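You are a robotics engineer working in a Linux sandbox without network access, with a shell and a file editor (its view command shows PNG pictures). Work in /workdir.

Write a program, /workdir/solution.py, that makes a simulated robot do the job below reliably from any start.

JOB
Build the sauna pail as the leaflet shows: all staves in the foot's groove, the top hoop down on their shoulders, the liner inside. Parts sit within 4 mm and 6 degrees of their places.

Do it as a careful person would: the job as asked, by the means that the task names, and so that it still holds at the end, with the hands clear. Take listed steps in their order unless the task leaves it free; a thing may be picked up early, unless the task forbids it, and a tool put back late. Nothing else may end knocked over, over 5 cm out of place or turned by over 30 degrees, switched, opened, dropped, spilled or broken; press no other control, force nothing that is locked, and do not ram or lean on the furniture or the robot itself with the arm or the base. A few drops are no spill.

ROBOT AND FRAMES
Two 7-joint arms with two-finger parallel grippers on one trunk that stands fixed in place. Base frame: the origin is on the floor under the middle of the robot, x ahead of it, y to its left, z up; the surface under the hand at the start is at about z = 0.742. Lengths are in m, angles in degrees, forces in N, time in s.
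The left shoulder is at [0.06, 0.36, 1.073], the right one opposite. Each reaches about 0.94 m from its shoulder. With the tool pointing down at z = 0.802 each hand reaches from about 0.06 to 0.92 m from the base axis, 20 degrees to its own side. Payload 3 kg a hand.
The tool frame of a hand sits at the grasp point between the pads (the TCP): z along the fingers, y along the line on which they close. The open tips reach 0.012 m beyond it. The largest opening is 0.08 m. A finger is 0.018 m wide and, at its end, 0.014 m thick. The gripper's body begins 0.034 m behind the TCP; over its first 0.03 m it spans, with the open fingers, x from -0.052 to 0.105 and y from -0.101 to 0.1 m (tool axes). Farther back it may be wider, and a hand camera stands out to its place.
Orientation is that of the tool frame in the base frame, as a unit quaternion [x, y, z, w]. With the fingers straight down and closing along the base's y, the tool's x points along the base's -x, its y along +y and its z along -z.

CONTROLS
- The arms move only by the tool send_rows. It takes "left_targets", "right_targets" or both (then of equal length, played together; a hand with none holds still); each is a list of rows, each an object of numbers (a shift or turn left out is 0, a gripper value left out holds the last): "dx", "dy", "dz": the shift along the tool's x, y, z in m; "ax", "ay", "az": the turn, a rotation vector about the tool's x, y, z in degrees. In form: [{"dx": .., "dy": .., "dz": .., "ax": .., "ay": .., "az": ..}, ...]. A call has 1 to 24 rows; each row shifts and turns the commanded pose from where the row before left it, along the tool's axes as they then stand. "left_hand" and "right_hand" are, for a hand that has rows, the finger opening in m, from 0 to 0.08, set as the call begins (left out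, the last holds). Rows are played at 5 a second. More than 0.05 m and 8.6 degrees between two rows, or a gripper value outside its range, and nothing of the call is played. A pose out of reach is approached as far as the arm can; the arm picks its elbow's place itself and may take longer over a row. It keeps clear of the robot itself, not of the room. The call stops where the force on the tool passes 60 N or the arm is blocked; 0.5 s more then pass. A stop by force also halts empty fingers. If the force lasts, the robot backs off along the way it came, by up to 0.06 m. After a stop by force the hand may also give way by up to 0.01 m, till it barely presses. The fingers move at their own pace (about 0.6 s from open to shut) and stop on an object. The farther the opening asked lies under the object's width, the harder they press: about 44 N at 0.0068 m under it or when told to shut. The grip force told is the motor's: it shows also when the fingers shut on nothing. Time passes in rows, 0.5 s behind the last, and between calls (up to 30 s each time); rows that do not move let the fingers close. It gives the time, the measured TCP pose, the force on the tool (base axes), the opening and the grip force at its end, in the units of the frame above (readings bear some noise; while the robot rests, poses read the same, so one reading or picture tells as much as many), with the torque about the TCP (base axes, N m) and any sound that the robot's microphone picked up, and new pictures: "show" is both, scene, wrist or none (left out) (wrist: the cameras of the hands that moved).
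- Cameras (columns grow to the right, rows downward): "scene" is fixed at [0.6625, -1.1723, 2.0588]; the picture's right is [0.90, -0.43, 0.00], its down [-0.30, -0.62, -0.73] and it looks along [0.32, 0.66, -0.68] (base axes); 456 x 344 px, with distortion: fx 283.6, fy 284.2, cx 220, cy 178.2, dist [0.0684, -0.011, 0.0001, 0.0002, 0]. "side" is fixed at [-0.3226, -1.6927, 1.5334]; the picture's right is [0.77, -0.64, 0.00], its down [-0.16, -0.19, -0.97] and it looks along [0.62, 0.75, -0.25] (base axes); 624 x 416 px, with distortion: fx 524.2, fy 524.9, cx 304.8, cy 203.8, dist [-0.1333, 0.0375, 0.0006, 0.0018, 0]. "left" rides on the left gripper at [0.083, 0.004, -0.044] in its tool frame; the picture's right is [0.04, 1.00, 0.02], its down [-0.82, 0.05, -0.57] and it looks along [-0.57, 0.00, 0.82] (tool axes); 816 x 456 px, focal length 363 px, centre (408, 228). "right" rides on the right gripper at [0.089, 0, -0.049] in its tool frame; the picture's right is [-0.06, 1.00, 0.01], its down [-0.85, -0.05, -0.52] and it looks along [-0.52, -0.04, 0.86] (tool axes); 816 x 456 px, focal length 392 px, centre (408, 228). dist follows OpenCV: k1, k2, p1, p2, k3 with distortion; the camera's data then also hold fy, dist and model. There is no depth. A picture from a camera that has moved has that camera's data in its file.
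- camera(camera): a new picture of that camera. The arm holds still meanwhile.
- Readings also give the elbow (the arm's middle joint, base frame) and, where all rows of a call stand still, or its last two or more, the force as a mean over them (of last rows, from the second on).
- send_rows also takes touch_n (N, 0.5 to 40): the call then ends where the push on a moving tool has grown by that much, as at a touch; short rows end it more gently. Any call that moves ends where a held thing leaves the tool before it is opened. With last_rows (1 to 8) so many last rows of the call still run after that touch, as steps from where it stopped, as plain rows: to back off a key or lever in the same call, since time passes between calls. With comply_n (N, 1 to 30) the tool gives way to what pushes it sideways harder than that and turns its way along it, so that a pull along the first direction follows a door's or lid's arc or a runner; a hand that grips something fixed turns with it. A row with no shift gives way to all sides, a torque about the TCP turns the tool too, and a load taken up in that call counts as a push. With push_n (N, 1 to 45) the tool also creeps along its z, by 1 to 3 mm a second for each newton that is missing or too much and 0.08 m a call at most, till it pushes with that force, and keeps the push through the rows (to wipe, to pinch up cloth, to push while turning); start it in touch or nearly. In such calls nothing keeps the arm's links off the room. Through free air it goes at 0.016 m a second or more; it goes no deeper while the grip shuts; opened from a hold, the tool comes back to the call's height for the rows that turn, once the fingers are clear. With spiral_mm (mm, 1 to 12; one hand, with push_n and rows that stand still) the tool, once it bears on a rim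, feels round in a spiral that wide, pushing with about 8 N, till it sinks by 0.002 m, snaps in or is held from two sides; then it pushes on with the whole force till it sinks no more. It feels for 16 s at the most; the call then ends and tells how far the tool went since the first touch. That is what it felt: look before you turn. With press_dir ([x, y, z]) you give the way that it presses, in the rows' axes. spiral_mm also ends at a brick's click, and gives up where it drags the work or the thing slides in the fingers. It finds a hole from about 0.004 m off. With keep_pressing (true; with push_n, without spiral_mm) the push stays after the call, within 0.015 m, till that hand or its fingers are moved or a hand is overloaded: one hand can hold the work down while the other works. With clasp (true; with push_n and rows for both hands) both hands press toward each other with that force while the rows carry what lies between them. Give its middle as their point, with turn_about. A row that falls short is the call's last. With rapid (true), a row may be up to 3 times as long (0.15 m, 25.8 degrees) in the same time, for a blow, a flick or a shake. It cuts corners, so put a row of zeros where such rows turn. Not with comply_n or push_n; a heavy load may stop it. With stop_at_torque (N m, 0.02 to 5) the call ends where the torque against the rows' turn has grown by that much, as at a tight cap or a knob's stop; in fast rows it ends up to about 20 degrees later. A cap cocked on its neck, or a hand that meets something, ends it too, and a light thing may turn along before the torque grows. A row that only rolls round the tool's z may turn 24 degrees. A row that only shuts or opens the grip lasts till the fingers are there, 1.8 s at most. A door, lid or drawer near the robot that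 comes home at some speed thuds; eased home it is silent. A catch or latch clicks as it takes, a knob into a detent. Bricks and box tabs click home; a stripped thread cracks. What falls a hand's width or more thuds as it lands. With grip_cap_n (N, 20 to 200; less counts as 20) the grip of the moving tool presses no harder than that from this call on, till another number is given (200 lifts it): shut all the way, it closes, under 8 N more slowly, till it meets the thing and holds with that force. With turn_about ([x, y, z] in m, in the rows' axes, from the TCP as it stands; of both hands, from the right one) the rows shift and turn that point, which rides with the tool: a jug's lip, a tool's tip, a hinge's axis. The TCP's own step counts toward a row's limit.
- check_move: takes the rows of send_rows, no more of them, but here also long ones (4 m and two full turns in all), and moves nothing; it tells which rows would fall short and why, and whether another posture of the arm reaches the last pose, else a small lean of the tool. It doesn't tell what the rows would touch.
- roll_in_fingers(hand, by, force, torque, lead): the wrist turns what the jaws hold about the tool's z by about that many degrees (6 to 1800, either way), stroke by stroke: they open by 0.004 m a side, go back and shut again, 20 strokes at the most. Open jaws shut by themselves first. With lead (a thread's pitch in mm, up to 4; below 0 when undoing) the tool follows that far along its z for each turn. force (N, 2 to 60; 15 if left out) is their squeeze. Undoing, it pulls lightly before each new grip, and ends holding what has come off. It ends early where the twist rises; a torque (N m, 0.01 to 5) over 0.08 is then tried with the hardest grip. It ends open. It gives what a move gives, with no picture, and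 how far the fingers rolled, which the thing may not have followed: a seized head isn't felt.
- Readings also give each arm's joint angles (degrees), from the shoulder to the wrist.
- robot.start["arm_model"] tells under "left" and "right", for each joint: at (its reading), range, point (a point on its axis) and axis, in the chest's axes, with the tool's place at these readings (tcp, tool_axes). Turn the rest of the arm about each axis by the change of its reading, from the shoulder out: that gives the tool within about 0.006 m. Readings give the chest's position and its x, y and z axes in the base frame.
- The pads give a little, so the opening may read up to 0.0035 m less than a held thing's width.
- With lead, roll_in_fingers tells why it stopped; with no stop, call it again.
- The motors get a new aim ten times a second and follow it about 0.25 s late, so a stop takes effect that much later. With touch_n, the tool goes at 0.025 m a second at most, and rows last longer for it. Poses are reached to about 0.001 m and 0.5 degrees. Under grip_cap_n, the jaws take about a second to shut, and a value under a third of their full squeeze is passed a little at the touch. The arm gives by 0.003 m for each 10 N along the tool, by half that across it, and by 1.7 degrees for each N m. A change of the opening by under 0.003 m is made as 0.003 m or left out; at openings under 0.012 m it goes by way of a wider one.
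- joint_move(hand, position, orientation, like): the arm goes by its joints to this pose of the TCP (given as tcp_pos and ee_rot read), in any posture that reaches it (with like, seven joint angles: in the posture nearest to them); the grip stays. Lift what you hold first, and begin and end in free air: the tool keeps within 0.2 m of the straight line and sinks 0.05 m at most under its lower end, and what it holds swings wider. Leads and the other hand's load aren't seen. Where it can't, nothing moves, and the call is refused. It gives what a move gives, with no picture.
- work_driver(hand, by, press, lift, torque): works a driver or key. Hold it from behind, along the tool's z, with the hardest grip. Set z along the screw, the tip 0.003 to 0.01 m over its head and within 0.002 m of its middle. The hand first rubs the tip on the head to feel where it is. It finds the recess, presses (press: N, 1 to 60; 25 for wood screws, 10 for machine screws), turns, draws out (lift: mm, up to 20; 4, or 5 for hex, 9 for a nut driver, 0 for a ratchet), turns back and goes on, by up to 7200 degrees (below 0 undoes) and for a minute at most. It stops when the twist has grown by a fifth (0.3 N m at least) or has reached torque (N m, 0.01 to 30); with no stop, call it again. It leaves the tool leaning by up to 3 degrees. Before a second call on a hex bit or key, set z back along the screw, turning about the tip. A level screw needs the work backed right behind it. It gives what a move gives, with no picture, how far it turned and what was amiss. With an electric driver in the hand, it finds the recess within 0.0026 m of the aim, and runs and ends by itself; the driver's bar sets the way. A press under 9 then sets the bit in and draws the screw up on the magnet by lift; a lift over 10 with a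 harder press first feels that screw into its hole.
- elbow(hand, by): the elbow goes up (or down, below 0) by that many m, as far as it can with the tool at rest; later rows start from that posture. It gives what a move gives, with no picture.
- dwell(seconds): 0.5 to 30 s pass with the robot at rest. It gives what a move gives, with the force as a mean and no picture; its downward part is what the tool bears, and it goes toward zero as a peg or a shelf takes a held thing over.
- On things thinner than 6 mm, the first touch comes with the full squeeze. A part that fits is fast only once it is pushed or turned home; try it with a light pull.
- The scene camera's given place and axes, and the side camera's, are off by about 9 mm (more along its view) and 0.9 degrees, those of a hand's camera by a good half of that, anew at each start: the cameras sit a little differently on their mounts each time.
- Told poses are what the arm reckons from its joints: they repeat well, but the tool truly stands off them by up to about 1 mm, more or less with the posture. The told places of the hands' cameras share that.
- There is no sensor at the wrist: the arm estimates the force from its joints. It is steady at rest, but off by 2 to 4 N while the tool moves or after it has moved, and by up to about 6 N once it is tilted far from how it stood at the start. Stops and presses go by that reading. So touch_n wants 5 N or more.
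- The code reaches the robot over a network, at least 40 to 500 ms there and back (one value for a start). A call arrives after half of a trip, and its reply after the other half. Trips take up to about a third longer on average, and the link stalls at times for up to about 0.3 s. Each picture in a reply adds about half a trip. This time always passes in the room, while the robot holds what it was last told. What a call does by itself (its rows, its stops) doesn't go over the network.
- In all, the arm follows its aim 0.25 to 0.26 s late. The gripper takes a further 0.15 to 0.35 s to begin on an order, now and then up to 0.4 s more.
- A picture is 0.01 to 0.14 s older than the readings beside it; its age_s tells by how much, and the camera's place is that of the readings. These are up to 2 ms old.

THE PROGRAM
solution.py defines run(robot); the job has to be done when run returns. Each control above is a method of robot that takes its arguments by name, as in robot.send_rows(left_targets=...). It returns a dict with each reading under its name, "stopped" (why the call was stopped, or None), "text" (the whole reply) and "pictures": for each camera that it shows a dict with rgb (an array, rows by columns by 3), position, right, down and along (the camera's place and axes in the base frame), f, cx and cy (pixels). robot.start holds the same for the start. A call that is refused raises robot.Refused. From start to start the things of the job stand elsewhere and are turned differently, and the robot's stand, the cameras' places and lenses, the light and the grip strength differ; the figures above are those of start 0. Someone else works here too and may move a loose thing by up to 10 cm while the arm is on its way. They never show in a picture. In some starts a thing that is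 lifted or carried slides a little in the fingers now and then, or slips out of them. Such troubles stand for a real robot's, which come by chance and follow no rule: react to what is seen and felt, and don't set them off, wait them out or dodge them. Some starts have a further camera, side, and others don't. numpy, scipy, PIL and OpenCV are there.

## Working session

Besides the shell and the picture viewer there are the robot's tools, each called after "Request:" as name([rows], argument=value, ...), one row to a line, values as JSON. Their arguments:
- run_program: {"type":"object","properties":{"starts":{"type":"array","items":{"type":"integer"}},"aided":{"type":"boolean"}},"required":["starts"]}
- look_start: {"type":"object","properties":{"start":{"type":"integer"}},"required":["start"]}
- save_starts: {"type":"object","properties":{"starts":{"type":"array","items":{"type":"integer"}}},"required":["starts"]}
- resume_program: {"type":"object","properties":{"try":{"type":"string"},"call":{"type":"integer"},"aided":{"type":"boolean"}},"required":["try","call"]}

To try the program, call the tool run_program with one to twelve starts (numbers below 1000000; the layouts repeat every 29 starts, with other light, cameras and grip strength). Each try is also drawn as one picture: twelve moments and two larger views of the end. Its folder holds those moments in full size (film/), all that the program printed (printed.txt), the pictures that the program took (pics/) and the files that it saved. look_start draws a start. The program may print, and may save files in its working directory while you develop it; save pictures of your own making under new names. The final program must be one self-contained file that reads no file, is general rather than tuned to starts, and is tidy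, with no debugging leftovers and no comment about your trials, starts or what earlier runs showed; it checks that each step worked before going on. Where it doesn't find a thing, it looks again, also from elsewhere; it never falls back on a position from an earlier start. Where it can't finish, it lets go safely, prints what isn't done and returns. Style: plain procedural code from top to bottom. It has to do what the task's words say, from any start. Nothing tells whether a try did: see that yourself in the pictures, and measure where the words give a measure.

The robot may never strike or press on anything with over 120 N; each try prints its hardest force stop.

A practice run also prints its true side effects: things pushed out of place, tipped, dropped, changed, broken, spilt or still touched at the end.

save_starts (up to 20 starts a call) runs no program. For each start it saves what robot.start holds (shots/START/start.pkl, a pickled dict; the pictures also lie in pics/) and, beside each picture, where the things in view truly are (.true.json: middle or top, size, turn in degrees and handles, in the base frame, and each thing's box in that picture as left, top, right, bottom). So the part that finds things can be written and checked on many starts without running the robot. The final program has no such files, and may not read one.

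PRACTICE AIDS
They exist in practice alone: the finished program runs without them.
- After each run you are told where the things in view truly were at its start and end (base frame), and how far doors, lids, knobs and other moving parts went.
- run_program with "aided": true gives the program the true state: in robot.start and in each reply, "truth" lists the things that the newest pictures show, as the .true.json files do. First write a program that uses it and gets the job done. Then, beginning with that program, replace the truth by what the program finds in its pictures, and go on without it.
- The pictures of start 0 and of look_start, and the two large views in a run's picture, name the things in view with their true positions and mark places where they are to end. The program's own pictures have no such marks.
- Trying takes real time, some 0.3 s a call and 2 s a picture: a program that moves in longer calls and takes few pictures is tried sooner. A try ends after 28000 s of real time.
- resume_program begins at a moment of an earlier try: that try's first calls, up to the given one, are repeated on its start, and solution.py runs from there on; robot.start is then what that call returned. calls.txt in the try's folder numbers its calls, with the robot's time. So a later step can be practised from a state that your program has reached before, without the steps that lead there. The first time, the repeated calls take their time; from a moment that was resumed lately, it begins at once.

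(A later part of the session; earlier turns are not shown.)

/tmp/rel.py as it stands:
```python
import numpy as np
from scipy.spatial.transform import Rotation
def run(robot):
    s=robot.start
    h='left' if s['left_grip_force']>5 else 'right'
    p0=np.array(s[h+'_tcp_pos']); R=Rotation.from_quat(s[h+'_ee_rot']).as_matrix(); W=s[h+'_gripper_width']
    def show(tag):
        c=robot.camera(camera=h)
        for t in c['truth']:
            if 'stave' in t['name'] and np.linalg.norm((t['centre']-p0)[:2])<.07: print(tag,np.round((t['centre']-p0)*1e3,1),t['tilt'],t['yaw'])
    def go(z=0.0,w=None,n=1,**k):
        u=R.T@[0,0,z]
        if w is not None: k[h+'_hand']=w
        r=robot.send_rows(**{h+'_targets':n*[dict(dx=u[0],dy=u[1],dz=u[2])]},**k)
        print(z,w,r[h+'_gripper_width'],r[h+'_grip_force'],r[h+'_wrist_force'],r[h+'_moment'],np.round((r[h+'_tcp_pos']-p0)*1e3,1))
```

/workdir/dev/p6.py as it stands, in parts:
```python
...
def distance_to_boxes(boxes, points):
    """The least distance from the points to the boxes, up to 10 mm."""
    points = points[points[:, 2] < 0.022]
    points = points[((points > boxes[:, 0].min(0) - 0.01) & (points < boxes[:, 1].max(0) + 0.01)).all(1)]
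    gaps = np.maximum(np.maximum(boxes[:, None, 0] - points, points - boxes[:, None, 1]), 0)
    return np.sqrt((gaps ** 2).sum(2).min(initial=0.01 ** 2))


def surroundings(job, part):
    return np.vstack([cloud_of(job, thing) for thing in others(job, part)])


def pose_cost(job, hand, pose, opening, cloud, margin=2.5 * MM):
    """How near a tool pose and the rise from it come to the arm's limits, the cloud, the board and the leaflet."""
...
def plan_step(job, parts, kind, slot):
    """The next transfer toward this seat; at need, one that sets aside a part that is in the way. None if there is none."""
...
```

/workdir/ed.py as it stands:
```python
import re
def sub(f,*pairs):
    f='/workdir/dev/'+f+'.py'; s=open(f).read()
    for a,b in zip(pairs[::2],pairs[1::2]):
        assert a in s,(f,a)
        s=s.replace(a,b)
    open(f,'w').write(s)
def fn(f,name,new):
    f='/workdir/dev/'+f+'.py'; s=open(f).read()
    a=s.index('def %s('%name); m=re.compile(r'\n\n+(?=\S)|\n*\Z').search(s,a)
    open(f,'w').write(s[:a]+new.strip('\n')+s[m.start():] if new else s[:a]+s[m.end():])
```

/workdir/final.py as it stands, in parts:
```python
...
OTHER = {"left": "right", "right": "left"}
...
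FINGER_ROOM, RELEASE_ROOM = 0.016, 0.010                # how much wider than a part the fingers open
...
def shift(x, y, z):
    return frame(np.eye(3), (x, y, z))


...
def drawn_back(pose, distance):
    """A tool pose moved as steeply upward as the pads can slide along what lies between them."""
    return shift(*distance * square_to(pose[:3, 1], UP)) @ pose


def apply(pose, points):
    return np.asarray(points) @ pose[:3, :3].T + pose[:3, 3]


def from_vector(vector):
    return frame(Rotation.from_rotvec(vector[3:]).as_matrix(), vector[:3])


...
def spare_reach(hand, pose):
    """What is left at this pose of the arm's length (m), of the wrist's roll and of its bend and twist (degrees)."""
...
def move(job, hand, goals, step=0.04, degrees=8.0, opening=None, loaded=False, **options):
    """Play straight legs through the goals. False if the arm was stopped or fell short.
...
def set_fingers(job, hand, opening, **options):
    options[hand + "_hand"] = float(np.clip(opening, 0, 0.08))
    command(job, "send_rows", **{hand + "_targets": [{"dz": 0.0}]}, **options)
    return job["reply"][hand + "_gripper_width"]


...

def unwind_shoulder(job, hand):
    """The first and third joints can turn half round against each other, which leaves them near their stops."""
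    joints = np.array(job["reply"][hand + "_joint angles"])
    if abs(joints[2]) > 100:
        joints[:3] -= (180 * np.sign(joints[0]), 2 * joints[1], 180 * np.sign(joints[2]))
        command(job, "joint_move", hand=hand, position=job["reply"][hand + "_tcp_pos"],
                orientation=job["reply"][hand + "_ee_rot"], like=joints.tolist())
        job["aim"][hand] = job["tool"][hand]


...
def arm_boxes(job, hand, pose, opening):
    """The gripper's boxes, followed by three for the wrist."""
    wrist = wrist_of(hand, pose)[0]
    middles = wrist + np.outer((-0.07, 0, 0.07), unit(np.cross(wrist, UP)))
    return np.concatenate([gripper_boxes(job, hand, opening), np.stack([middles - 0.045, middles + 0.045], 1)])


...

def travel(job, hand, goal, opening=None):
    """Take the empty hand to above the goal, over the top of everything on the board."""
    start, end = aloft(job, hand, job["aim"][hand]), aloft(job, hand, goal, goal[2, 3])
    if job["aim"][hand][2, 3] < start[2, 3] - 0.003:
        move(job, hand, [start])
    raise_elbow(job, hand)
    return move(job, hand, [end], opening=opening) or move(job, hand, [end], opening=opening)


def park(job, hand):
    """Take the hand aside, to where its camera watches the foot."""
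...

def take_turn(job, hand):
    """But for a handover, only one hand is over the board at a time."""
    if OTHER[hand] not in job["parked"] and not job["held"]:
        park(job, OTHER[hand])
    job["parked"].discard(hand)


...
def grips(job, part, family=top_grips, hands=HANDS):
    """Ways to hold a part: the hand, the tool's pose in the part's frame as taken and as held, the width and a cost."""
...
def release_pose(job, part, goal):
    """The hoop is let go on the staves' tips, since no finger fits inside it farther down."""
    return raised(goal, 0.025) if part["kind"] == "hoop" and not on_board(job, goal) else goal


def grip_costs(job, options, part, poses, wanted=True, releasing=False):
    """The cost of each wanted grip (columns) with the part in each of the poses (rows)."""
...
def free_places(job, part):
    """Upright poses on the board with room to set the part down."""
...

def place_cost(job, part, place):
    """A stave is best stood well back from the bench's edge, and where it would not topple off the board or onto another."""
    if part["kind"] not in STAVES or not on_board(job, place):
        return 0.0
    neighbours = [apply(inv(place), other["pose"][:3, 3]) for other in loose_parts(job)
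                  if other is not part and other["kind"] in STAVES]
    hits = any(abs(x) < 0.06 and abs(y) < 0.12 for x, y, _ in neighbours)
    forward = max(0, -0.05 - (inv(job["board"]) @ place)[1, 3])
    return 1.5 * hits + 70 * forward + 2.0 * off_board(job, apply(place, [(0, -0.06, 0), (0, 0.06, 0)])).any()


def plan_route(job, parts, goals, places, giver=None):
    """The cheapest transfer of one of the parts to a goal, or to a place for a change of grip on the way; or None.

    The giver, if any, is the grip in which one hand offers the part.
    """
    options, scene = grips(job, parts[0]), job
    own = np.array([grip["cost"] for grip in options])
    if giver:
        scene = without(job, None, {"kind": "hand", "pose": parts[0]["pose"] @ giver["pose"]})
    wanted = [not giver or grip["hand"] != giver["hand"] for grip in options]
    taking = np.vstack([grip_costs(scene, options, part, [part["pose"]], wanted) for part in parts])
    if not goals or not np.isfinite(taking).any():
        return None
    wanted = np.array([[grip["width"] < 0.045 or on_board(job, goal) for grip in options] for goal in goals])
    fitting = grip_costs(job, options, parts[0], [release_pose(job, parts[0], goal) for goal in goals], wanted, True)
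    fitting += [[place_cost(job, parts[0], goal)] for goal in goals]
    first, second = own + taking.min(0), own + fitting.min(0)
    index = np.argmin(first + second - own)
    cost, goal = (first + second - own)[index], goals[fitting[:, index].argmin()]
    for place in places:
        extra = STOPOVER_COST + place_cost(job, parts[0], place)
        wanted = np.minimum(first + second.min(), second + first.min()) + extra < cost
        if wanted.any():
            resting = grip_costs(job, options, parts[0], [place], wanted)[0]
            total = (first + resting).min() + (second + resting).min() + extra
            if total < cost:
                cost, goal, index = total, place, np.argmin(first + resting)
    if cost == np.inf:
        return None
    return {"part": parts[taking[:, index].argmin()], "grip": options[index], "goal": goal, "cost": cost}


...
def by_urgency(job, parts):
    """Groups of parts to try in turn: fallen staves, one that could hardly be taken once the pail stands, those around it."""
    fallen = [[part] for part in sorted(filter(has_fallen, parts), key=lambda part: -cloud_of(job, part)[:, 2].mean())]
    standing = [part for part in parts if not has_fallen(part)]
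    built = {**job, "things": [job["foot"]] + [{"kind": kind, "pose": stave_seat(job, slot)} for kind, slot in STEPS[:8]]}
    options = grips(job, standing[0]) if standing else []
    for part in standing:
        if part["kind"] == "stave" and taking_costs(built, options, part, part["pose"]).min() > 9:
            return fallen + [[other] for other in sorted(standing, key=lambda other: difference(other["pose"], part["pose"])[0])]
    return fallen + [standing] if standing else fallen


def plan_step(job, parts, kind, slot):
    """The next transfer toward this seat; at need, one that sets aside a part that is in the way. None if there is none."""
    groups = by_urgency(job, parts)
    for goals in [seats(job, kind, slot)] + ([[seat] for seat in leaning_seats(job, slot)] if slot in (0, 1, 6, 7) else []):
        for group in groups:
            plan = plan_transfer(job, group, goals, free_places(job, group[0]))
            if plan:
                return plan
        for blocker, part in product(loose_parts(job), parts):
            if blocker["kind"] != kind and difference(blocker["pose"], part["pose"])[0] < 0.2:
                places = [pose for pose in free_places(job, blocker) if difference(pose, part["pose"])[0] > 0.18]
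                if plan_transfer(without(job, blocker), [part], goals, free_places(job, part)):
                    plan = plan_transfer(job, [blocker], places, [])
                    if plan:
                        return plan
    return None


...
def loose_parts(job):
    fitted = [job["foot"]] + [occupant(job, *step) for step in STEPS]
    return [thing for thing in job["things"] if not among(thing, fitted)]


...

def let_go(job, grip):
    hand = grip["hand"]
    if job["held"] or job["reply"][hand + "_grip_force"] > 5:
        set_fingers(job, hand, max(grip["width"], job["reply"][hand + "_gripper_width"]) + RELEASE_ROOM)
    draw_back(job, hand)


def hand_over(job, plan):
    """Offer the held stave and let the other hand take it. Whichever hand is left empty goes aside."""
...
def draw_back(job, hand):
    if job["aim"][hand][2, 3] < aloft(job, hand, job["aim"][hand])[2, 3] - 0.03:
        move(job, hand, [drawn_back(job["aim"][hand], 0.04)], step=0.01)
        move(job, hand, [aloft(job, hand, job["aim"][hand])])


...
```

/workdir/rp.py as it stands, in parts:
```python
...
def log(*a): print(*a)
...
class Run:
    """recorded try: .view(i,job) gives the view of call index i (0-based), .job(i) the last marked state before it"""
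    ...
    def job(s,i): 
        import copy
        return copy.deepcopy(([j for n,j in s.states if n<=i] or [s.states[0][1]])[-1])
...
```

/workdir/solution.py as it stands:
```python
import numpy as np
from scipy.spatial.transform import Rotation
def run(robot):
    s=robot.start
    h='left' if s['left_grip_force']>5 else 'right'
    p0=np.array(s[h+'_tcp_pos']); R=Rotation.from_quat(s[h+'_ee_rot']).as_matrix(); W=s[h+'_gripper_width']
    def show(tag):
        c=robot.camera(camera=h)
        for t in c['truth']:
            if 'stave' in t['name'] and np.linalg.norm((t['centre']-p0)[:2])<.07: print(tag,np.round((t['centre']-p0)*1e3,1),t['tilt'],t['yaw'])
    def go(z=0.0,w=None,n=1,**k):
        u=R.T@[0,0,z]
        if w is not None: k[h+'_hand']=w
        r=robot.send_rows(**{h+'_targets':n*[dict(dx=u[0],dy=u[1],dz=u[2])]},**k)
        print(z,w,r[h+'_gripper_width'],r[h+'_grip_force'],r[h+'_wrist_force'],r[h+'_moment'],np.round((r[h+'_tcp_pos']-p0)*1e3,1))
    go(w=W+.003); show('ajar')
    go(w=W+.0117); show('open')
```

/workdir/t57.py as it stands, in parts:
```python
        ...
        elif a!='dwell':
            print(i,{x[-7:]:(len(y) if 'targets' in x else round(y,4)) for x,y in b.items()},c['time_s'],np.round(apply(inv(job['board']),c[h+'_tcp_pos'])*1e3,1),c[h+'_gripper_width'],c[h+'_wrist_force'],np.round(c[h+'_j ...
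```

Request:
resume_program(try="033_start133", call=297, aided=true)

```text
start 133: the program ran to its end; ended at 588 s after 6 calls; force stops 0; side effects: none; picture: runs/039_start133/film.png
truly, at the start (base frame, m): long handle stave middle [0.697, -0.254, 0.832], turned -81.0 degrees; pail stave middle [0.845, 0.058, 0.798], turned -81.0 degrees; pail stave middle [0.826, -0.234, 0.798], turned 99.0 degrees; pail stave middle [0.737, -0.24, 0.798], turned 86.0 degrees; pail stave middle [0.652, 0.028, 0.798], turned 99.0 degrees; pail stave middle [0.89, -0.224, 0.798], turned 99.0 degrees; pail stave middle [0.716, 0.038, 0.798], turned 99.0 degrees; pail stave middle [0.775, 0.057, 0.798], turned -81.0 degrees; copper top hoop middle [0.758, 0.271, 0.753], turned -158.0 degrees; black pail liner middle [0.88, -0.364, 0.796], turned -20.0 degrees; pail foot middle [0.79, -0.095, 0.759], turned -81.0 degrees; pail work board middle [0.771, -0.098, 0.747], turned -81.0 degrees
truly, at the end (base frame, m): long handle stave middle [0.858, -0.084, 0.836], turned 99.0 degrees; pail stave middle [0.703, 0.166, 0.759], turned 23.0 degrees; pail stave middle [0.724, -0.106, 0.802], turned -81.0 degrees; pail stave middle [0.846, -0.135, 0.802], turned 54.0 degrees; pail stave middle [0.752, -0.151, 0.802], turned -36.0 degrees; pail stave middle [0.779, -0.028, 0.802], turned -171.0 degrees; pail stave middle [0.802, -0.163, 0.802], turned 9.0 degrees; pail stave middle [0.831, -0.04, 0.802], turned 144.0 degrees; copper top hoop middle [0.758, 0.271, 0.753], turned -158.0 degrees; black pail liner middle [0.88, -0.364, 0.796], turned -20.0 degrees; pail foot middle [0.791, -0.095, 0.759], turned -81.0 degrees; pail work board middle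 [0.771, -0.098, 0.747], turned -81.0 degrees; pail leaflet middle [1.088, -0.167, 0.865], turned -75.0 degrees
0.003 None 0.0566 58.1 [1.0, -1.7, -2.4] [0.29, 0.18, 0.11] [0.  0.  3.3]
-0.001 None 0.0566 58.1 [1.3, -1.0, -1.1] [0.13, 0.19, 0.15] [13.6 20.5  0. ]
down [ 12.1  25.7 -43.3] 0 8.0
0.0 0.0683 0.0686 0.1 [1.2, -1.0, -1.0] [0.14, 0.26, 0.13] [13.  20.7  0. ]
```

```bash
cd /workdir && (cat /tmp/rel.py; cat <<'E'
    go(w=W+.003); show('ajar')
    go(w=W+.0117); show('open')
E
) > solution.py
```

```text
(no output)
```

Request:
resume_program(try="033_start133", call=297, aided=true)

```text
start 133: the program ran to its end; ended at 585 s after 4 calls; force stops 0; side effects: the hand isn't clear of pl stave1; picture: runs/040_start133/film.png
truly, at the start (base frame, m): long handle stave middle [0.697, -0.254, 0.832], turned -81.0 degrees; pail stave middle [0.845, 0.058, 0.798], turned -81.0 degrees; pail stave middle [0.826, -0.234, 0.798], turned 99.0 degrees; pail stave middle [0.737, -0.24, 0.798], turned 86.0 degrees; pail stave middle [0.652, 0.028, 0.798], turned 99.0 degrees; pail stave middle [0.89, -0.224, 0.798], turned 99.0 degrees; pail stave middle [0.716, 0.038, 0.798], turned 99.0 degrees; pail stave middle [0.775, 0.057, 0.798], turned -81.0 degrees; copper top hoop middle [0.758, 0.271, 0.753], turned -158.0 degrees; black pail liner middle [0.88, -0.364, 0.796], turned -20.0 degrees; pail foot middle [0.79, -0.095, 0.759], turned -81.0 degrees; pail work board middle [0.771, -0.098, 0.747], turned -81.0 degrees
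truly, at the end (base frame, m): long handle stave middle [0.858, -0.084, 0.836], turned 99.0 degrees; pail stave middle [0.71, 0.09, 0.798], turned 8.0 degrees; pail stave middle [0.724, -0.106, 0.802], turned -81.0 degrees; pail stave middle [0.846, -0.135, 0.802], turned 54.0 degrees; pail stave middle [0.752, -0.151, 0.802], turned -36.0 degrees; pail stave middle [0.779, -0.028, 0.802], turned -171.0 degrees; pail stave middle [0.802, -0.163, 0.802], turned 9.0 degrees; pail stave middle [0.831, -0.04, 0.802], turned 144.0 degrees; copper top hoop middle [0.758, 0.271, 0.753], turned -158.0 degrees; black pail liner middle [0.88, -0.364, 0.796], turned -20.0 degrees; pail foot middle [0.791, -0.095, 0.759], turned -81.0 degrees; pail work board middle [0.771, -0.098, 0.747], turned -81.0 degrees; pail leaflet middle [1.088, -0.167, 0.865], turned -75.0 degrees
0.0 0.0596 0.0596 0.0 [0.3, -1.1, -1.6] [0.07, 0.17, 0.1] [0. 0. 0.]
ajar [ -0.9   5.7 -43.3] 0 8.0
0.0 0.0683 0.0686 0.2 [0.3, -1.2, -1.5] [0.08, 0.17, 0.09] [0. 0. 0.]
open [ -0.9   6.7 -43.3] 1 8.0
```

```bash
cd /workdir && python3 - <<'E'
from rp import *
r=Run('033_start133')
for i in range(303,405):
    a,b,c=r.rec[i]
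    if 'left_targets' in b and len(b['left_targets'])>4 or b.get('hand')=='left':
        print(i,a[:5],np.round(c['left_tcp_pos'],2),np.round(c['left_joint angles']).astype(int))
# how often is an arm wound when it shuts on a part
for d in sorted(glob.glob('runs/03[023]_*')):
    r=Run(d[5:]); o=[]
    for i,(a,b,c) in enumerate(r.rec):
        for h in HANDS:
            if b.get(h+'_hand')==0 and abs(c[h+'_joint angles'][2])>60: o.append((i,h[0],int(c[h+'_joint angles'][0]),int(c[h+'_joint angles'][2])))
    n=sum(a=='joint_move' for a,b,c in r.rec)
    if o or n: print(d[5:],n,o[:6])
E
cat > t58.py <<'E'
from rp import *
r=Run('033_start124'); job=r.job(67); job['reply']=r.rec[67][2]
parts=[p for p in loose_parts(job) if p['kind']=='stave']
p=plan_step(job,parts,'stave',1); g=p['grip']; part=p['part']; print(g['name'],p['cost'])
cloud=surroundings(job,part)
for D in ([0]*6,[-0.8,-0.26,0.65,-0.84,0.34,0.02]):
    hold=from_vector(np.r_[np.array(D[:3])*1e-3,np.radians(D[3:])])@inv(g['held'])
    pose=p['goal']@inv(hold); boxes=arm_boxes(job,'right',pose,0.0088+RELEASE_ROOM)
    print(pose_cost(job,'right',pose,0.0188,cloud,0.3*MM),spare_reach('right',pose),[round(distance_to_boxes(b[None],apply(inv(pose),cloud))*1e3,1) for b in boxes])
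print((boxes*1e3).round().reshape(-1,6).astype(int).tolist())
E
python3 t58.py
```

```text
303 send_ [0.66 0.16 1.01] [ 28  22 -10  97   0  67 -37]
306 send_ [0.56 0.07 1.01] [ 42   8 -12 120  -3  49  42]
312 send_ [0.69 0.01 1.01] [ 44  34 -22  81  21  66  92]
315 send_ [0.45 0.32 1.02] [ 33 -37 -36 162  -3  33 -49]
330 send_ [0.62 0.08 1.11] [ 56   9 -42 111  58  63 -12]
336 send_ [0.62 0.02 1.06] [ 60  17 -41 110  67  59 -16]
342 send_ [ 0.72 -0.05  1.04] [  44   56  -31   42   25   86 -102]
346 send_ [ 0.73 -0.05  0.95] [  43   62  -28   42   25   81 -101]
347 send_ [ 0.73 -0.05  0.86] [  45   67  -29   47   28   72 -103]
352 send_ [ 0.74 -0.06  0.84] [  43   72  -28   42   28   73 -102]
353 send_ [ 0.74 -0.06  0.83] [  43   72  -28   42   28   72 -102]
360 send_ [0.45 0.32 1.02] [ 39 -40 -43 162 -12  33 -42]
375 send_ [0.73 0.34 0.97] [ 137  -42 -123   94  -38   65 -135]
378 send_ [0.73 0.34 0.81] [ 143  -55 -134   95  -48   52 -130]
381 send_ [0.73 0.34 0.76] [ 143  -61 -134   92  -54   51 -127]
384 send_ [0.74 0.05 0.97] [164 -76 -93  68 -76  92 -83]
385 send_ [0.73 0.34 0.97] [ 126  -76  -88   91  -77   92 -120]
389 send_ [0.73 0.34 0.87] [ 126  -83  -96   93  -83   84 -120]
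390 send_ [0.73 0.34 0.78] [ 128  -84 -106   92  -83   73 -121]
395 send_ [0.73 0.34 0.77] [ 128  -84 -107   91  -84   72 -121]
396 send_ [0.73 0.34 0.76] [ 128  -85 -108   91  -84   71 -121]
399 send_ [0.73 0.34 0.97] [ 125  -72  -92   92  -71   86 -122]
403 elbow [0.73 0.34 0.97] [ 163  -28 -158   97  -10   56 -151]
404 send_ [0.79 0.34 0.97] [ 149  -49 -132   76  -36   71   -4]
032_start104 1 []
032_start89 1 []
033_start133 1 [(382, 'l', 143, -133), (411, 'l', 149, -133), (440, 'l', 143, -134), (469, 'l', 139, -129), (498, 'l', 147, -139), (531, 'l', 142, -124)]
('stave', 'right', 0, 9.8, -20, 3) 2.014349533087114
inf (0.13667302973268503, 152.546517362488, 24.85650466912886) [10.0, 10.0, 10.0, 10.0, 10.0, 10.0, 9.9, 10.0, 10.0, 10.0, 0.0, 0.2, 10.0, 10.0, 10.0]
inf (0.13965133094568638, 152.5451508702746, 23.466183408379045) [10.0, 10.0, 10.0, 10.0, 10.0, 10.0, 9.9, 10.0, 10.0, 10.0, 0.0, 0.1, 10.0, 10.0, 10.0]
[[-9, 9, -5, 9, 23, 12], [-9, -23, -5, 9, -9, 12], [-10, 14, -15, 10, 29, -5], [-10, -29, -15, 10, -14, -5], [-11, 17, -34, 11, 36, -15], [-11, -36, -34, 11, -17, -15], [-22, -101, -44, 22, 101, -34], [-32, -104, -130, 32, 104, -44], [-52, -45, -84, -30, 45, -44], [-50, -50, -200, 50, 50, -105], [77, -14, -76, 113, 16, -40], [30, -10, -95, 95, 10, -53], [-55, 67, -252, 35, 157, -162], [4, 28, -252, 94, 118, -162], [62, -10, -252, 152, 80, -162]]
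```

```bash
cd /workdir && grep -h UNWIND runs/03[23]_*/log.txt | cut -c1-160; python3 - <<'E'
from ed import *
fn('p7','let_go','''def let_go(job, grip):
    """Open the fingers little by little, since a quick opening can tip a stave over, and draw back."""
    hand, width = grip["hand"], job["reply"][grip["hand"] + "_gripper_width"]
    if job["held"] or job["reply"][hand + "_grip_force"] > 5:
        for opening in np.linspace(width, max(grip["width"], width) + RELEASE_ROOM, 4)[1:]:
            set_fingers(job, hand, opening)
    draw_back(job, hand)
''')
sub('p7','''    take_turn(job, hand)
    travel(job, hand, drawn_back(grasp, 0.08), opening=grip["width"] + FINGER_ROOM)
''','''    bring_hand(job, hand, drawn_back(grasp, 0.08), grip["width"] + FINGER_ROOM)
''','''    take_turn(job, hand)
    travel(job, hand, pose, opening=0.0)
''','''    bring_hand(job, hand, pose, 0.0)
''')
fn('p5','take_turn','''def bring_hand(job, hand, goal, opening):
    """Bring the empty hand over the goal. But for a handover, only one hand is over the board at a time."""
    if OTHER[hand] not in job["parked"] and not job["held"]:
        park(job, OTHER[hand])
    travel(job, hand, goal, opening)
    if is_wound(job, hand):
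        park(job, hand)
        travel(job, hand, goal, opening)
    job["parked"].discard(hand)
''')
sub('p5','''    take_turn(job, hand)
    travel(job, hand, shift(*place[:2], height) @ pose, opening=0.08)
''','''    bring_hand(job, hand, shift(*place[:2], height) @ pose, 0.08)
''','def travel(job, hand, goal, opening=None):','def travel(job, hand, goal, opening):',
'''    return move(job, hand, [end], opening=opening) or move(job, hand, [end], opening=opening)
''','''    if not move(job, hand, [end], opening=opening):
        move(job, hand, [end], opening=opening)
''')
sub('p1','''def unwind_shoulder(job, hand):
    """The first and third joints can turn half round against each other, which leaves them near their stops."""
    joints = np.array(job["reply"][hand + "_joint angles"])
    if abs(joints[2]) > 100:
''','''def is_wound(job, hand):
    """The first and third joints can turn half round against each other, which leaves them near their stops."""
    return abs(job["reply"][hand + "_joint angles"][2]) > 100


def unwind_shoulder(job, hand):
    if is_wound(job, hand):
        joints = np.array(job["reply"][hand + "_joint angles"])
''')
sub('p6','''def plan_route(job, parts, goals, places, giver=None):''','''def any_of(parts):
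    """A stand-in for whichever of the parts gets moved. With several to choose from, all stay in the scene as obstacles."""
    return parts[0] if len(parts) == 1 else dict(parts[0])


def plan_route(job, parts, goals, places, giver=None):''',
'''    options, scene = grips(job, parts[0]), job
''','''    part = any_of(parts)
    options, scene = grips(job, part), job
''','''"pose": parts[0]["pose"] @ giver["pose"]''','''"pose": part["pose"] @ giver["pose"]''',
'''grip_costs(scene, options, part, [part["pose"]], wanted) for part in parts]''','''grip_costs(scene, options, each, [each["pose"]], wanted) for each in parts]''',
'''grip_costs(job, options, parts[0], [release_pose(job, parts[0], goal)''','''grip_costs(job, options, part, [release_pose(job, part, goal)''',
'place_cost(job, parts[0], goal)','place_cost(job, part, goal)','place_cost(job, parts[0], place)','place_cost(job, part, place)',
'grip_costs(job, options, parts[0], [place]','grip_costs(job, options, part, [place]',
'free_places(job, group[0])','free_places(job, any_of(group))',
'''    return fallen + [standing] if standing else fallen
''','''    return fallen + ([standing] if len(standing) > 1 else []) + [[part] for part in standing]
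''')
E
grep -n "take_turn" dev/p*.py; python3 fin.py final.py; python3 t58.py | head -3
cat > t59.py <<'E'
from rp import *
runs=sorted(glob.glob('runs/033_*')+glob.glob('runs/030_start6[148]')+glob.glob('runs/030_start7[236]'))[int(sys.argv[1])::2]
for d in runs:
    L=[l for l in open(d+'/log.txt') if '===== stave' in l and 'cost' in l][:9]
    r=Run(d[5:]); o=[]
    for l in L:
        w=l.split(); n=int(w[0][1:-1]); kind,slot=w[2],eval(w[3])
        job=r.job(n); job['reply']=r.start
        parts=[p for p in loose_parts(job) if p['kind']==kind]
        if len(parts)<2: continue
        p=plan_step(job,parts,kind,slot)
        if not p or abs(p['cost']-float(w[8]))>.3: o.append((n,slot,w[8],p and round(p['cost'],1)))
    print(d[5:],o,flush=True)
E
python3 t59.py 0 > /tmp/a0 & python3 t59.py 1 > /tmp/a1; wait; cat /tmp/a0 /tmp/a1 | sort
(cat /tmp/rel.py; cat <<'E'
    for w in np.linspace(W,W+(.012 if W>.03 else .01),4)[1:]: go(w=float(w))
    go(z=.01,n=4); go(z=.03,n=3); show('left')
E
) > solution.py
```

```text
[643] UNWIND [ 29.1 -37.7 -58.3 150.6 -10.5  45.5 -68.4] [28.5, -37.2, -57.7, 150.5, -9.5, 45.8, -69.1]
[233] UNWIND [ 46.4 -46.6 -55.6 160.6 -26.8  37.4 -37.1] [45.0, -45.0, -54.0, 160.9, -24.1, 36.3, -38.8]
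[997] UNWIND [ 29.4 -36.5 -59.3 150.8  -8.8  43.9 -70.9] [28.4, -35.8, -58.3, 150.9, -7.6, 43.7, -71.9]
undefined set()
1909 lines; longest 129 ; over 130: 0
('stave', 'right', 0, 9.8, -8, 5) 3.57526803765517
1.2791733630989577 (0.11662238434281869, 156.50509096877266, 38.3172244571017) [10.0, 10.0, 10.0, 10.0, 10.0, 10.0, 10.0, 10.0, 5.9, 10.0, 5.4, 10.0, 10.0, 10.0, 10.0]
1.2820054833674357 (0.12003101930722959, 155.86725049771078, 37.010434369532554) [10.0, 10.0, 10.0, 10.0, 10.0, 10.0, 10.0, 10.0, 7.1, 10.0, 5.4, 10.0, 10.0, 10.0, 10.0]
030_start61 []
030_start64 []
030_start68 []
030_start72 []
030_start73 []
030_start76 []
033_start116 []
033_start117 [(218, 7, '1.9', 3.5)]
033_start118 [(293, 7, '11.8', 13.3)]
033_start120 []
033_start123 []
033_start124 [(67, 1, '2.0', 3.6), (98, 1, '2.8', 4.1), (130, 1, '3.2', 4.4), (209, 1, '3.2', 4.4), (241, 1, '3.8', 4.4), (272, 1, '3.9', 4.9)]
033_start125 []
033_start127 []
033_start128 []
033_start129 []
033_start132 []
033_start133 []
```

Request:
resume_program(try="033_start133", call=297, aided=true)

```text
start 133: the program ran to its end; ended at 590 s after 6 calls; force stops 0; side effects: none; picture: runs/041_start133/film.png
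truly, at the start (base frame, m): long handle stave middle [0.697, -0.254, 0.832], turned -81.0 degrees; pail stave middle [0.845, 0.058, 0.798], turned -81.0 degrees; pail stave middle [0.826, -0.234, 0.798], turned 99.0 degrees; pail stave middle [0.737, -0.24, 0.798], turned 86.0 degrees; pail stave middle [0.652, 0.028, 0.798], turned 99.0 degrees; pail stave middle [0.89, -0.224, 0.798], turned 99.0 degrees; pail stave middle [0.716, 0.038, 0.798], turned 99.0 degrees; pail stave middle [0.775, 0.057, 0.798], turned -81.0 degrees; copper top hoop middle [0.758, 0.271, 0.753], turned -158.0 degrees; black pail liner middle [0.88, -0.364, 0.796], turned -20.0 degrees; pail foot middle [0.79, -0.095, 0.759], turned -81.0 degrees; pail work board middle [0.771, -0.098, 0.747], turned -81.0 degrees
truly, at the end (base frame, m): long handle stave middle [0.858, -0.084, 0.836], turned 99.0 degrees; pail stave middle [0.701, 0.148, 0.749], turned 8.0 degrees; pail stave middle [0.724, -0.106, 0.802], turned -81.0 degrees; pail stave middle [0.846, -0.135, 0.802], turned 54.0 degrees; pail stave middle [0.752, -0.151, 0.802], turned -36.0 degrees; pail stave middle [0.779, -0.028, 0.802], turned -171.0 degrees; pail stave middle [0.802, -0.163, 0.802], turned 9.0 degrees; pail stave middle [0.831, -0.04, 0.802], turned 144.0 degrees; copper top hoop middle [0.758, 0.271, 0.753], turned -158.0 degrees; black pail liner middle [0.88, -0.364, 0.796], turned -20.0 degrees; pail foot middle [0.791, -0.095, 0.759], turned -81.0 degrees; pail work board middle [0.771, -0.098, 0.747], turned -81.0 degrees
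0.0 0.060599999999999994 0.0606 0.0 [0.2, -1.0, -1.5] [0.07, 0.18, 0.1] [ 0.   0.1 -0.2]
0.0 0.06459999999999999 0.0646 0.2 [0.2, -1.2, -1.5] [0.08, 0.18, 0.1] [ 0.   0.  -0.1]
0.0 0.0686 0.0686 0.1 [0.2, -1.2, -1.5] [0.08, 0.17, 0.1] [0. 0. 0.]
0.01 None 0.0686 0.1 [0.8, -0.3, -0.2] [0.03, 0.28, 0.08] [-0.1  0.  39.9]
0.03 None 0.0686 0.1 [1.7, -0.3, -1.7] [0.11, 0.24, 0.17] [-3.000e-01  1.000e-01  1.292e+02]
left [ -9.9  64.7 -92.3] 90 8.0
```

Request:
resume_program(try="033_start132", call=282, aided=true)

```text
start 132: the program ran to its end; ended at 504 s after 6 calls; force stops 0; side effects: none; picture: runs/042_start132/film.png
truly, at the start (base frame, m): long handle stave middle [0.704, 0.149, 0.84], turned -81.0 degrees; pail stave middle [0.873, -0.112, 0.807], turned -81.0 degrees; pail stave middle [0.81, -0.121, 0.807], turned -81.0 degrees; pail stave middle [0.719, -0.13, 0.807], turned 111.0 degrees; pail stave middle [0.682, -0.14, 0.807], turned 99.0 degrees; pail stave middle [0.64, 0.14, 0.807], turned -81.0 degrees; pail stave middle [0.831, 0.168, 0.807], turned 99.0 degrees; pail stave middle [0.742, 0.172, 0.807], turned -68.0 degrees; copper top hoop middle [0.602, 0.293, 0.762], turned -104.0 degrees; black pail liner middle [0.924, -0.201, 0.805], turned -100.0 degrees; pail foot middle [0.776, 0.017, 0.768], turned -81.0 degrees; pail work board middle [0.757, 0.014, 0.756], turned -81.0 degrees
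truly, at the end (base frame, m): long handle stave middle [0.843, 0.026, 0.844], turned 98.0 degrees; pail stave middle [0.784, 0.162, 0.776], turned -81.0 degrees; pail stave middle [0.767, 0.083, 0.811], turned -172.0 degrees; pail stave middle [0.83, -0.024, 0.811], turned 53.0 degrees; pail stave middle [0.786, -0.05, 0.811], turned 8.0 degrees; pail stave middle [0.736, -0.038, 0.811], turned -36.0 degrees; pail stave middle [0.816, 0.071, 0.811], turned 143.0 degrees; pail stave middle [0.71, 0.006, 0.811], turned -82.0 degrees; copper top hoop middle [0.602, 0.293, 0.762], turned -104.0 degrees; black pail liner middle [0.8, -0.277, 0.805], turned -106.0 degrees; pail foot middle [0.776, 0.017, 0.768], turned -82.0 degrees; pail work board middle [0.757, 0.014, 0.756], turned -81.0 degrees; pail leaflet middle [1.05, 0.107, 0.874], turned -82.0 degrees
0.0 0.059699999999999996 0.0598 0.0 [-0.6, 0.6, -0.1] [-0.23, -0.29, -0.11] [ 0.   0.  -0.1]
0.0 0.06369999999999999 0.0637 0.0 [-0.6, 0.6, 0.0] [-0.23, -0.27, -0.11] [ 0.   0.  -0.1]
0.0 0.0677 0.0678 0.1 [-0.7, 0.5, -0.3] [-0.23, -0.3, -0.11] [ 0.   0.  -0.1]
0.01 None 0.0678 0.2 [-2.2, 1.5, -1.6] [-0.27, -0.29, -0.18] [-0.1 -0.1 39.9]
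0.03 None 0.0678 0.0 [0.2, 1.1, -2.6] [-0.41, -0.36, 0.09] [  0.   -0.4 129.3]
left [ 50.9   9.3 -75.4] 90 -81.0
```

```bash
cd /workdir && sed -n 55,104p dev/p2.py | cut -c1-170; (cat /tmp/rel.py; cat <<'E'
    def series(n):
        o=[]
        for k in range(n):
            c=robot.camera(camera=h)
            o+=[(c['time_s'],round((t['centre']-p0)[1]*1e3),t['tilt']) for t in c['truth'] if 'stave' in t['name'] and np.linalg.norm((t['centre']-p0)[:2])<.08]
        print(o)
    go(w=W+.003); series(8)
    go(w=W+.0062); series(8)
E
) | sed "s/c\['time_s'\]/c.get('time_s')/" > solution.py
```

```text
        corners.append(hull.points[hull.vertices])
        for a, b, c in hull.points[hull.simplices]:
            count = int(max(norm(b - a), norm(c - a), norm(c - b)) / (3 * MM)) + 1
            i, j = np.triu_indices(count + 1)
            cloud.append(a + np.outer(i, b - a) / count + np.outer(count - j, c - a) / count)
    cloud = np.vstack(cloud)
    cloud = cloud[np.unique((cloud / (4 * MM)).round(), axis=0, return_index=True)[1]]
    planes = np.array([np.resize(piece, (max(map(len, planes)), 4)) for piece in planes])
    middle = (cloud.min(0) + cloud.max(0)) / 2
    return {"edges": np.array(edges), "planes": planes, "corners": corners, "cloud": np.vstack([cloud] + corners),
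            "middle": middle, "radius": norm(np.vstack(corners) - middle, axis=1).max()}


def make_shapes():
    stave = [stave_ring(*ring) for ring in ((-4.9, 4.9, 1.5), (-4.9, 4.9, 82.8), (-2.5, 4.9, 82.8),
                                            (-2.5, 4.9, 100), (0.4, 4.8, 105.6))]
    grip = [rectangle_ring(half, half, -2.0, 4.1, z)
            for half, z in ((14.2, 103), (14.2, 128), (18.2, 158), (16.5, 167), (9, 171.3))]
    band = [regular_ring(*point) for point in ((74.6, 0), (74.6, 29), (73, 29), (71.8, 26), (71.8, 4))]
    disc = [regular_ring(*point) for point in ((61.6, 4), (61.6, 24.7), (59.7, 27))]
    hoop = [regular_ring(*point) for point in ((72.4, 0), (72.4, 17.2), (70.4, 17.2), (70.4, 0))]
    liner = [regular_ring(*point, 48) for point in ((52.8, 0), (56.9, 11.3), (59.45, 101.7), (56.5, 101.7), (56.2, 92))]
    rails = [block(x, y + side, 21.5, 3, 0, 16) for x in (-140, 140) for y in (-115, -51, 13, 77) for side in (-8.5, 8.5)]
    pad = [(y, 9.9, (0, 1, 0)) for y in np.arange(43, 49, 0.5)] + [(49.1, z, UP) for z in np.arange(-2, 9, 0.8)]
    nest = [block(79 * side, 0, 4, 19, 0, 10) for side in (-1, 1)] + [block(0, 79 * side, 19, 4, 0, 10) for side in (-1, 1)]
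    hand = [block(0, 0, 38, 110, -130, -28), block(26, 0, 85, 45, -100, -22), block(0, 0, 60, 60, -260, -130)]
    hand += [block(0, 48 * side, 14, 22, -34, 15) for side in (-1, 1)]
    return {
        "pads": make_shape([[(9 * MM, side * y * MM, z * MM), along, (1, 0, 0), (0, 0, 1)]
                            for side in (-1, 1) for y, z, along in pad],
                           [block(0, 45 * side, 8, 3, 0, 8) for side in (-1, 1)]),
        "grip": make_shape(loft_edges(grip), [grip[:2], grip[1:]]),
        "stave": make_shape(loft_edges(stave), [stave[:2], stave[2:]]),
        "handle": make_shape(loft_edges(stave) + loft_edges(grip), [stave[:2], stave[2:], grip[:2], grip[1:]]),
        "foot": make_shape(loft_edges(band + disc, spacing=6), wall_pieces(band) + [disc]),
        "hoop": make_shape(loft_edges(hoop, closed=True, spacing=6), wall_pieces(hoop)),
        "liner": make_shape(loft_edges(liner, spacing=6), [np.array(liner)[:3, ::2]]),
        "rails": make_shape([], rails + nest),
        "hand": make_shape([], hand),
    }


SHAPES = make_shapes()
GROOVE_RADIUS, GROOVE_FLOOR, DISC_TOP = 66.8, 4.0, 27.0
SHOULDER, STAVE_TOP, HANDLE_TOP = 83.0, 106.0, 172.0
BOARD_MIDDLE, BOARD_HALF, BOARD_THICKNESS = np.array([0.0, -19.0]), np.array([366.0, 135.0]), 11.5
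HOOP_RADIUS, HOOP_TOP = 71.4, 17.2
LINER_RADIUS, LINER_TOP, LINER_TAPER = 57.3, 102.0, 1.7
```

Request:
resume_program(try="033_start133", call=297, aided=true)

```text
start 133: the program ran to its end; ended at 591 s after 18 calls; force stops 0; side effects: the hand isn't clear of pl stave1; picture: runs/043_start133/film.png
truly, at the start (base frame, m): long handle stave middle [0.697, -0.254, 0.832], turned -81.0 degrees; pail stave middle [0.845, 0.058, 0.798], turned -81.0 degrees; pail stave middle [0.826, -0.234, 0.798], turned 99.0 degrees; pail stave middle [0.737, -0.24, 0.798], turned 86.0 degrees; pail stave middle [0.652, 0.028, 0.798], turned 99.0 degrees; pail stave middle [0.89, -0.224, 0.798], turned 99.0 degrees; pail stave middle [0.716, 0.038, 0.798], turned 99.0 degrees; pail stave middle [0.775, 0.057, 0.798], turned -81.0 degrees; copper top hoop middle [0.758, 0.271, 0.753], turned -158.0 degrees; black pail liner middle [0.88, -0.364, 0.796], turned -20.0 degrees; pail foot middle [0.79, -0.095, 0.759], turned -81.0 degrees; pail work board middle [0.771, -0.098, 0.747], turned -81.0 degrees
truly, at the end (base frame, m): long handle stave middle [0.858, -0.084, 0.836], turned 99.0 degrees; pail stave middle [0.71, 0.089, 0.798], turned 8.0 degrees; pail stave middle [0.724, -0.106, 0.802], turned -81.0 degrees; pail stave middle [0.846, -0.135, 0.802], turned 54.0 degrees; pail stave middle [0.752, -0.151, 0.802], turned -36.0 degrees; pail stave middle [0.779, -0.028, 0.802], turned -171.0 degrees; pail stave middle [0.802, -0.163, 0.802], turned 9.0 degrees; pail stave middle [0.831, -0.04, 0.802], turned 144.0 degrees; copper top hoop middle [0.758, 0.271, 0.753], turned -158.0 degrees; black pail liner middle [0.88, -0.364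, 0.796], turned -20.0 degrees; pail foot middle [0.791, -0.095, 0.759], turned -81.0 degrees; pail work board middle [0.771, -0.098, 0.747], turned -81.0 degrees; pail leaflet middle [1.088, -0.167, 0.865], turned -75.0 degrees
0.0 0.0596 0.0596 0.0 [0.3, -1.1, -1.6] [0.07, 0.17, 0.1] [0. 0. 0.]
[(None, 6, 0), (None, 6, 0), (None, 6, 0), (None, 6, 0), (None, 6, 0), (None, 6, 0), (None, 6, 0), (None, 6, 0)]
0.0 0.0628 0.0626 0.2 [0.4, -1.2, -1.6] [0.08, 0.17, 0.1] [0.1 0.  0. ]
[(None, 6, 0), (None, 6, 0), (None, 6, 0), (None, 6, 0), (None, 6, 0), (None, 6, 0), (None, 6, 0), (None, 6, 0)]
```

```bash
cd /workdir && (cat /tmp/rel.py; cat <<'E'
    def series(n):
        o=[]
        for k in range(n):
            c=robot.camera(camera=h)
            o+=[(round((t['centre']-p0)[1]*1e3),t['tilt']) for t in c['truth'] if 'stave' in t['name'] and np.linalg.norm((t['centre']-p0)[:2])<.08]
        print(o)
    go(w=W+.004); series(3)
    go(w=W+.008); series(3)
    go(w=W+.012); series(3)
    for k in range(3): go(z=.01); series(2)
E
) > solution.py
```

```text
(no output)
```

Request:
resume_program(try="033_start133", call=297, aided=true)

```text
start 133: the program ran to its end; ended at 595 s after 21 calls; force stops 0; side effects: none; picture: runs/044_start133/film.png
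truly, at the start (base frame, m): long handle stave middle [0.697, -0.254, 0.832], turned -81.0 degrees; pail stave middle [0.845, 0.058, 0.798], turned -81.0 degrees; pail stave middle [0.826, -0.234, 0.798], turned 99.0 degrees; pail stave middle [0.737, -0.24, 0.798], turned 86.0 degrees; pail stave middle [0.652, 0.028, 0.798], turned 99.0 degrees; pail stave middle [0.89, -0.224, 0.798], turned 99.0 degrees; pail stave middle [0.716, 0.038, 0.798], turned 99.0 degrees; pail stave middle [0.775, 0.057, 0.798], turned -81.0 degrees; copper top hoop middle [0.758, 0.271, 0.753], turned -158.0 degrees; black pail liner middle [0.88, -0.364, 0.796], turned -20.0 degrees; pail foot middle [0.79, -0.095, 0.759], turned -81.0 degrees; pail work board middle [0.771, -0.098, 0.747], turned -81.0 degrees
truly, at the end (base frame, m): long handle stave middle [0.858, -0.084, 0.836], turned 99.0 degrees; pail stave middle [0.701, 0.148, 0.749], turned 8.0 degrees; pail stave middle [0.724, -0.106, 0.802], turned -81.0 degrees; pail stave middle [0.846, -0.135, 0.802], turned 54.0 degrees; pail stave middle [0.752, -0.151, 0.802], turned -36.0 degrees; pail stave middle [0.779, -0.028, 0.802], turned -171.0 degrees; pail stave middle [0.802, -0.163, 0.802], turned 9.0 degrees; pail stave middle [0.831, -0.04, 0.802], turned 144.0 degrees; copper top hoop middle [0.758, 0.271, 0.753], turned -158.0 degrees; black pail liner middle [0.88, -0.364, 0.796], turned -20.0 degrees; pail foot middle [0.791, -0.095, 0.759], turned -81.0 degrees; pail work board middle [0.771, -0.098, 0.747], turned -81.0 degrees
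0.0 0.0606 0.0606 0.0 [0.2, -1.1, -1.5] [0.07, 0.17, 0.09] [ 0.   0.  -0.1]
[(65, 90), (65, 90), (65, 90)]
0.0 0.06459999999999999 0.0646 0.2 [0.2, -1.1, -1.5] [0.07, 0.16, 0.09] [0.1 0.  0. ]
[(65, 90), (65, 90), (65, 90)]
0.0 0.0686 0.0686 0.0 [0.2, -1.1, -1.5] [0.07, 0.17, 0.1] [0.1 0.  0. ]
[(65, 90), (65, 90), (65, 90)]
0.01 None 0.0686 0.0 [1.3, -2.0, -0.7] [0.24, 0.17, 0.05] [ 0.2 -0.2  9.9]
[(65, 90), (65, 90)]
0.01 None 0.0686 0.0 [1.9, -1.0, -0.7] [0.17, 0.21, 0.07] [-0.2  0.  19.4]
[(65, 90), (65, 90)]
0.01 None 0.0686 0.1 [1.5, 0.2, -1.2] [-0.08, 0.17, 0.08] [ 0.2  0.  29.3]
[(65, 90), (65, 90)]
```

```bash
cd /workdir && (cat /tmp/rel.py; cat <<'E'
    for d in (.002,.0055,.009,.012): go(w=W+d); show(d)
    go(z=.01,n=4); go(z=.03,n=3); show('left')
E
) > solution.py
```

```text
(no output)
```

Request:
resume_program(try="033_start132", call=282, aided=true)

```text
start 132: the program ran to its end; ended at 506 s after 11 calls; force stops 0; side effects: none; picture: runs/045_start132/film.png
truly, at the start (base frame, m): long handle stave middle [0.704, 0.149, 0.84], turned -81.0 degrees; pail stave middle [0.873, -0.112, 0.807], turned -81.0 degrees; pail stave middle [0.81, -0.121, 0.807], turned -81.0 degrees; pail stave middle [0.719, -0.13, 0.807], turned 111.0 degrees; pail stave middle [0.682, -0.14, 0.807], turned 99.0 degrees; pail stave middle [0.64, 0.14, 0.807], turned -81.0 degrees; pail stave middle [0.831, 0.168, 0.807], turned 99.0 degrees; pail stave middle [0.742, 0.172, 0.807], turned -68.0 degrees; copper top hoop middle [0.602, 0.293, 0.762], turned -104.0 degrees; black pail liner middle [0.924, -0.201, 0.805], turned -100.0 degrees; pail foot middle [0.776, 0.017, 0.768], turned -81.0 degrees; pail work board middle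 [0.757, 0.014, 0.756], turned -81.0 degrees
truly, at the end (base frame, m): long handle stave middle [0.843, 0.026, 0.844], turned 98.0 degrees; pail stave middle [0.784, 0.162, 0.776], turned -81.0 degrees; pail stave middle [0.767, 0.083, 0.811], turned -172.0 degrees; pail stave middle [0.83, -0.024, 0.811], turned 53.0 degrees; pail stave middle [0.786, -0.05, 0.811], turned 8.0 degrees; pail stave middle [0.736, -0.038, 0.811], turned -36.0 degrees; pail stave middle [0.816, 0.071, 0.811], turned 143.0 degrees; pail stave middle [0.71, 0.006, 0.811], turned -82.0 degrees; copper top hoop middle [0.602, 0.293, 0.762], turned -104.0 degrees; black pail liner middle [0.8, -0.277, 0.805], turned -106.0 degrees; pail foot middle [0.776, 0.017, 0.768], turned -82.0 degrees; pail work board middle [0.757, 0.014, 0.756], turned -81.0 degrees; pail leaflet middle [1.05, 0.107, 0.874], turned -82.0 degrees
0.0 0.0577 0.0579 0.0 [-0.7, 0.5, 0.0] [-0.22, -0.29, -0.1] [-0.1  0.   0. ]
0.002 [ 50.9   9.3 -75.4] 90 -81.0
0.0 0.0612 0.0608 0.1 [-0.7, 0.6, -0.1] [-0.24, -0.29, -0.12] [ 0.  -0.1  0.1]
0.0055 [ 50.9   9.3 -75.4] 90 -81.0
0.0 0.0647 0.0646 0.1 [-0.7, 0.5, 0.0] [-0.22, -0.3, -0.11] [ 0.  -0.1  0.1]
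0.009 [ 50.9   9.3 -75.4] 90 -81.0
0.0 0.0677 0.0678 0.2 [-0.8, 0.6, -0.1] [-0.23, -0.3, -0.11] [ 0.  -0.1  0.1]
0.012 [ 50.9   9.3 -75.4] 90 -81.0
0.01 None 0.0678 0.1 [-0.3, 0.9, -1.5] [-0.32, -0.26, -0.11] [ 0.   0.  39.4]
0.03 None 0.0678 0.1 [-0.6, -0.1, -1.3] [-0.28, -0.19, -0.07] [ -0.2  -0.2 129.8]
left [ 50.9   9.3 -75.4] 90 -81.0
```

```bash
cd /workdir && (cat /tmp/rel.py; cat <<'E'
    for d in (.0003,.0035,.0075,.012): go(w=W+d); show(d)
E
) > solution.py
```

```text
(no output)
```

Request:
resume_program(try="033_start132", call=282, aided=true)

```text
start 132: the program ran to its end; ended at 503 s after 8 calls; force stops 0; side effects: the hand isn't clear of pl stave2; picture: runs/046_start132/film.png
truly, at the start (base frame, m): long handle stave middle [0.704, 0.149, 0.84], turned -81.0 degrees; pail stave middle [0.873, -0.112, 0.807], turned -81.0 degrees; pail stave middle [0.81, -0.121, 0.807], turned -81.0 degrees; pail stave middle [0.719, -0.13, 0.807], turned 111.0 degrees; pail stave middle [0.682, -0.14, 0.807], turned 99.0 degrees; pail stave middle [0.64, 0.14, 0.807], turned -81.0 degrees; pail stave middle [0.831, 0.168, 0.807], turned 99.0 degrees; pail stave middle [0.742, 0.172, 0.807], turned -68.0 degrees; copper top hoop middle [0.602, 0.293, 0.762], turned -104.0 degrees; black pail liner middle [0.924, -0.201, 0.805], turned -100.0 degrees; pail foot middle [0.776, 0.017, 0.768], turned -81.0 degrees; pail work board middle [0.757, 0.014, 0.756], turned -81.0 degrees
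truly, at the end (base frame, m): long handle stave middle [0.843, 0.026, 0.844], turned 98.0 degrees; pail stave middle [0.784, 0.162, 0.776], turned -81.0 degrees; pail stave middle [0.767, 0.083, 0.811], turned -172.0 degrees; pail stave middle [0.83, -0.024, 0.811], turned 53.0 degrees; pail stave middle [0.786, -0.05, 0.811], turned 8.0 degrees; pail stave middle [0.736, -0.038, 0.811], turned -36.0 degrees; pail stave middle [0.816, 0.071, 0.811], turned 143.0 degrees; pail stave middle [0.71, 0.006, 0.811], turned -82.0 degrees; copper top hoop middle [0.602, 0.293, 0.762], turned -104.0 degrees; black pail liner middle [0.8, -0.277, 0.805], turned -106.0 degrees; pail foot middle [0.776, 0.017, 0.768], turned -82.0 degrees; pail work board middle [0.757, 0.014, 0.756], turned -81.0 degrees; pail leaflet middle [1.05, 0.107, 0.874], turned -82.0 degrees
0.0 0.056 0.0557 0.1 [-0.7, 0.6, -0.1] [-0.23, -0.3, -0.12] [0.  0.  0.1]
0.0003 [ 50.9   9.3 -75.4] 90 -81.0
0.0 0.0592 0.0589 0.1 [-0.7, 0.4, 0.0] [-0.22, -0.29, -0.11] [0.  0.  0.1]
0.0035 [ 50.9   9.3 -75.4] 90 -81.0
0.0 0.0632 0.0627 0.0 [-0.7, 0.7, -0.1] [-0.24, -0.29, -0.12] [0.  0.  0.1]
0.0075 [ 50.9   9.3 -75.4] 90 -81.0
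0.0 0.0677 0.0678 0.0 [-0.5, 0.5, 0.1] [-0.23, -0.26, -0.11] [0.  0.  0.1]
0.012 [ 50.9   9.3 -75.4] 90 -81.0
```

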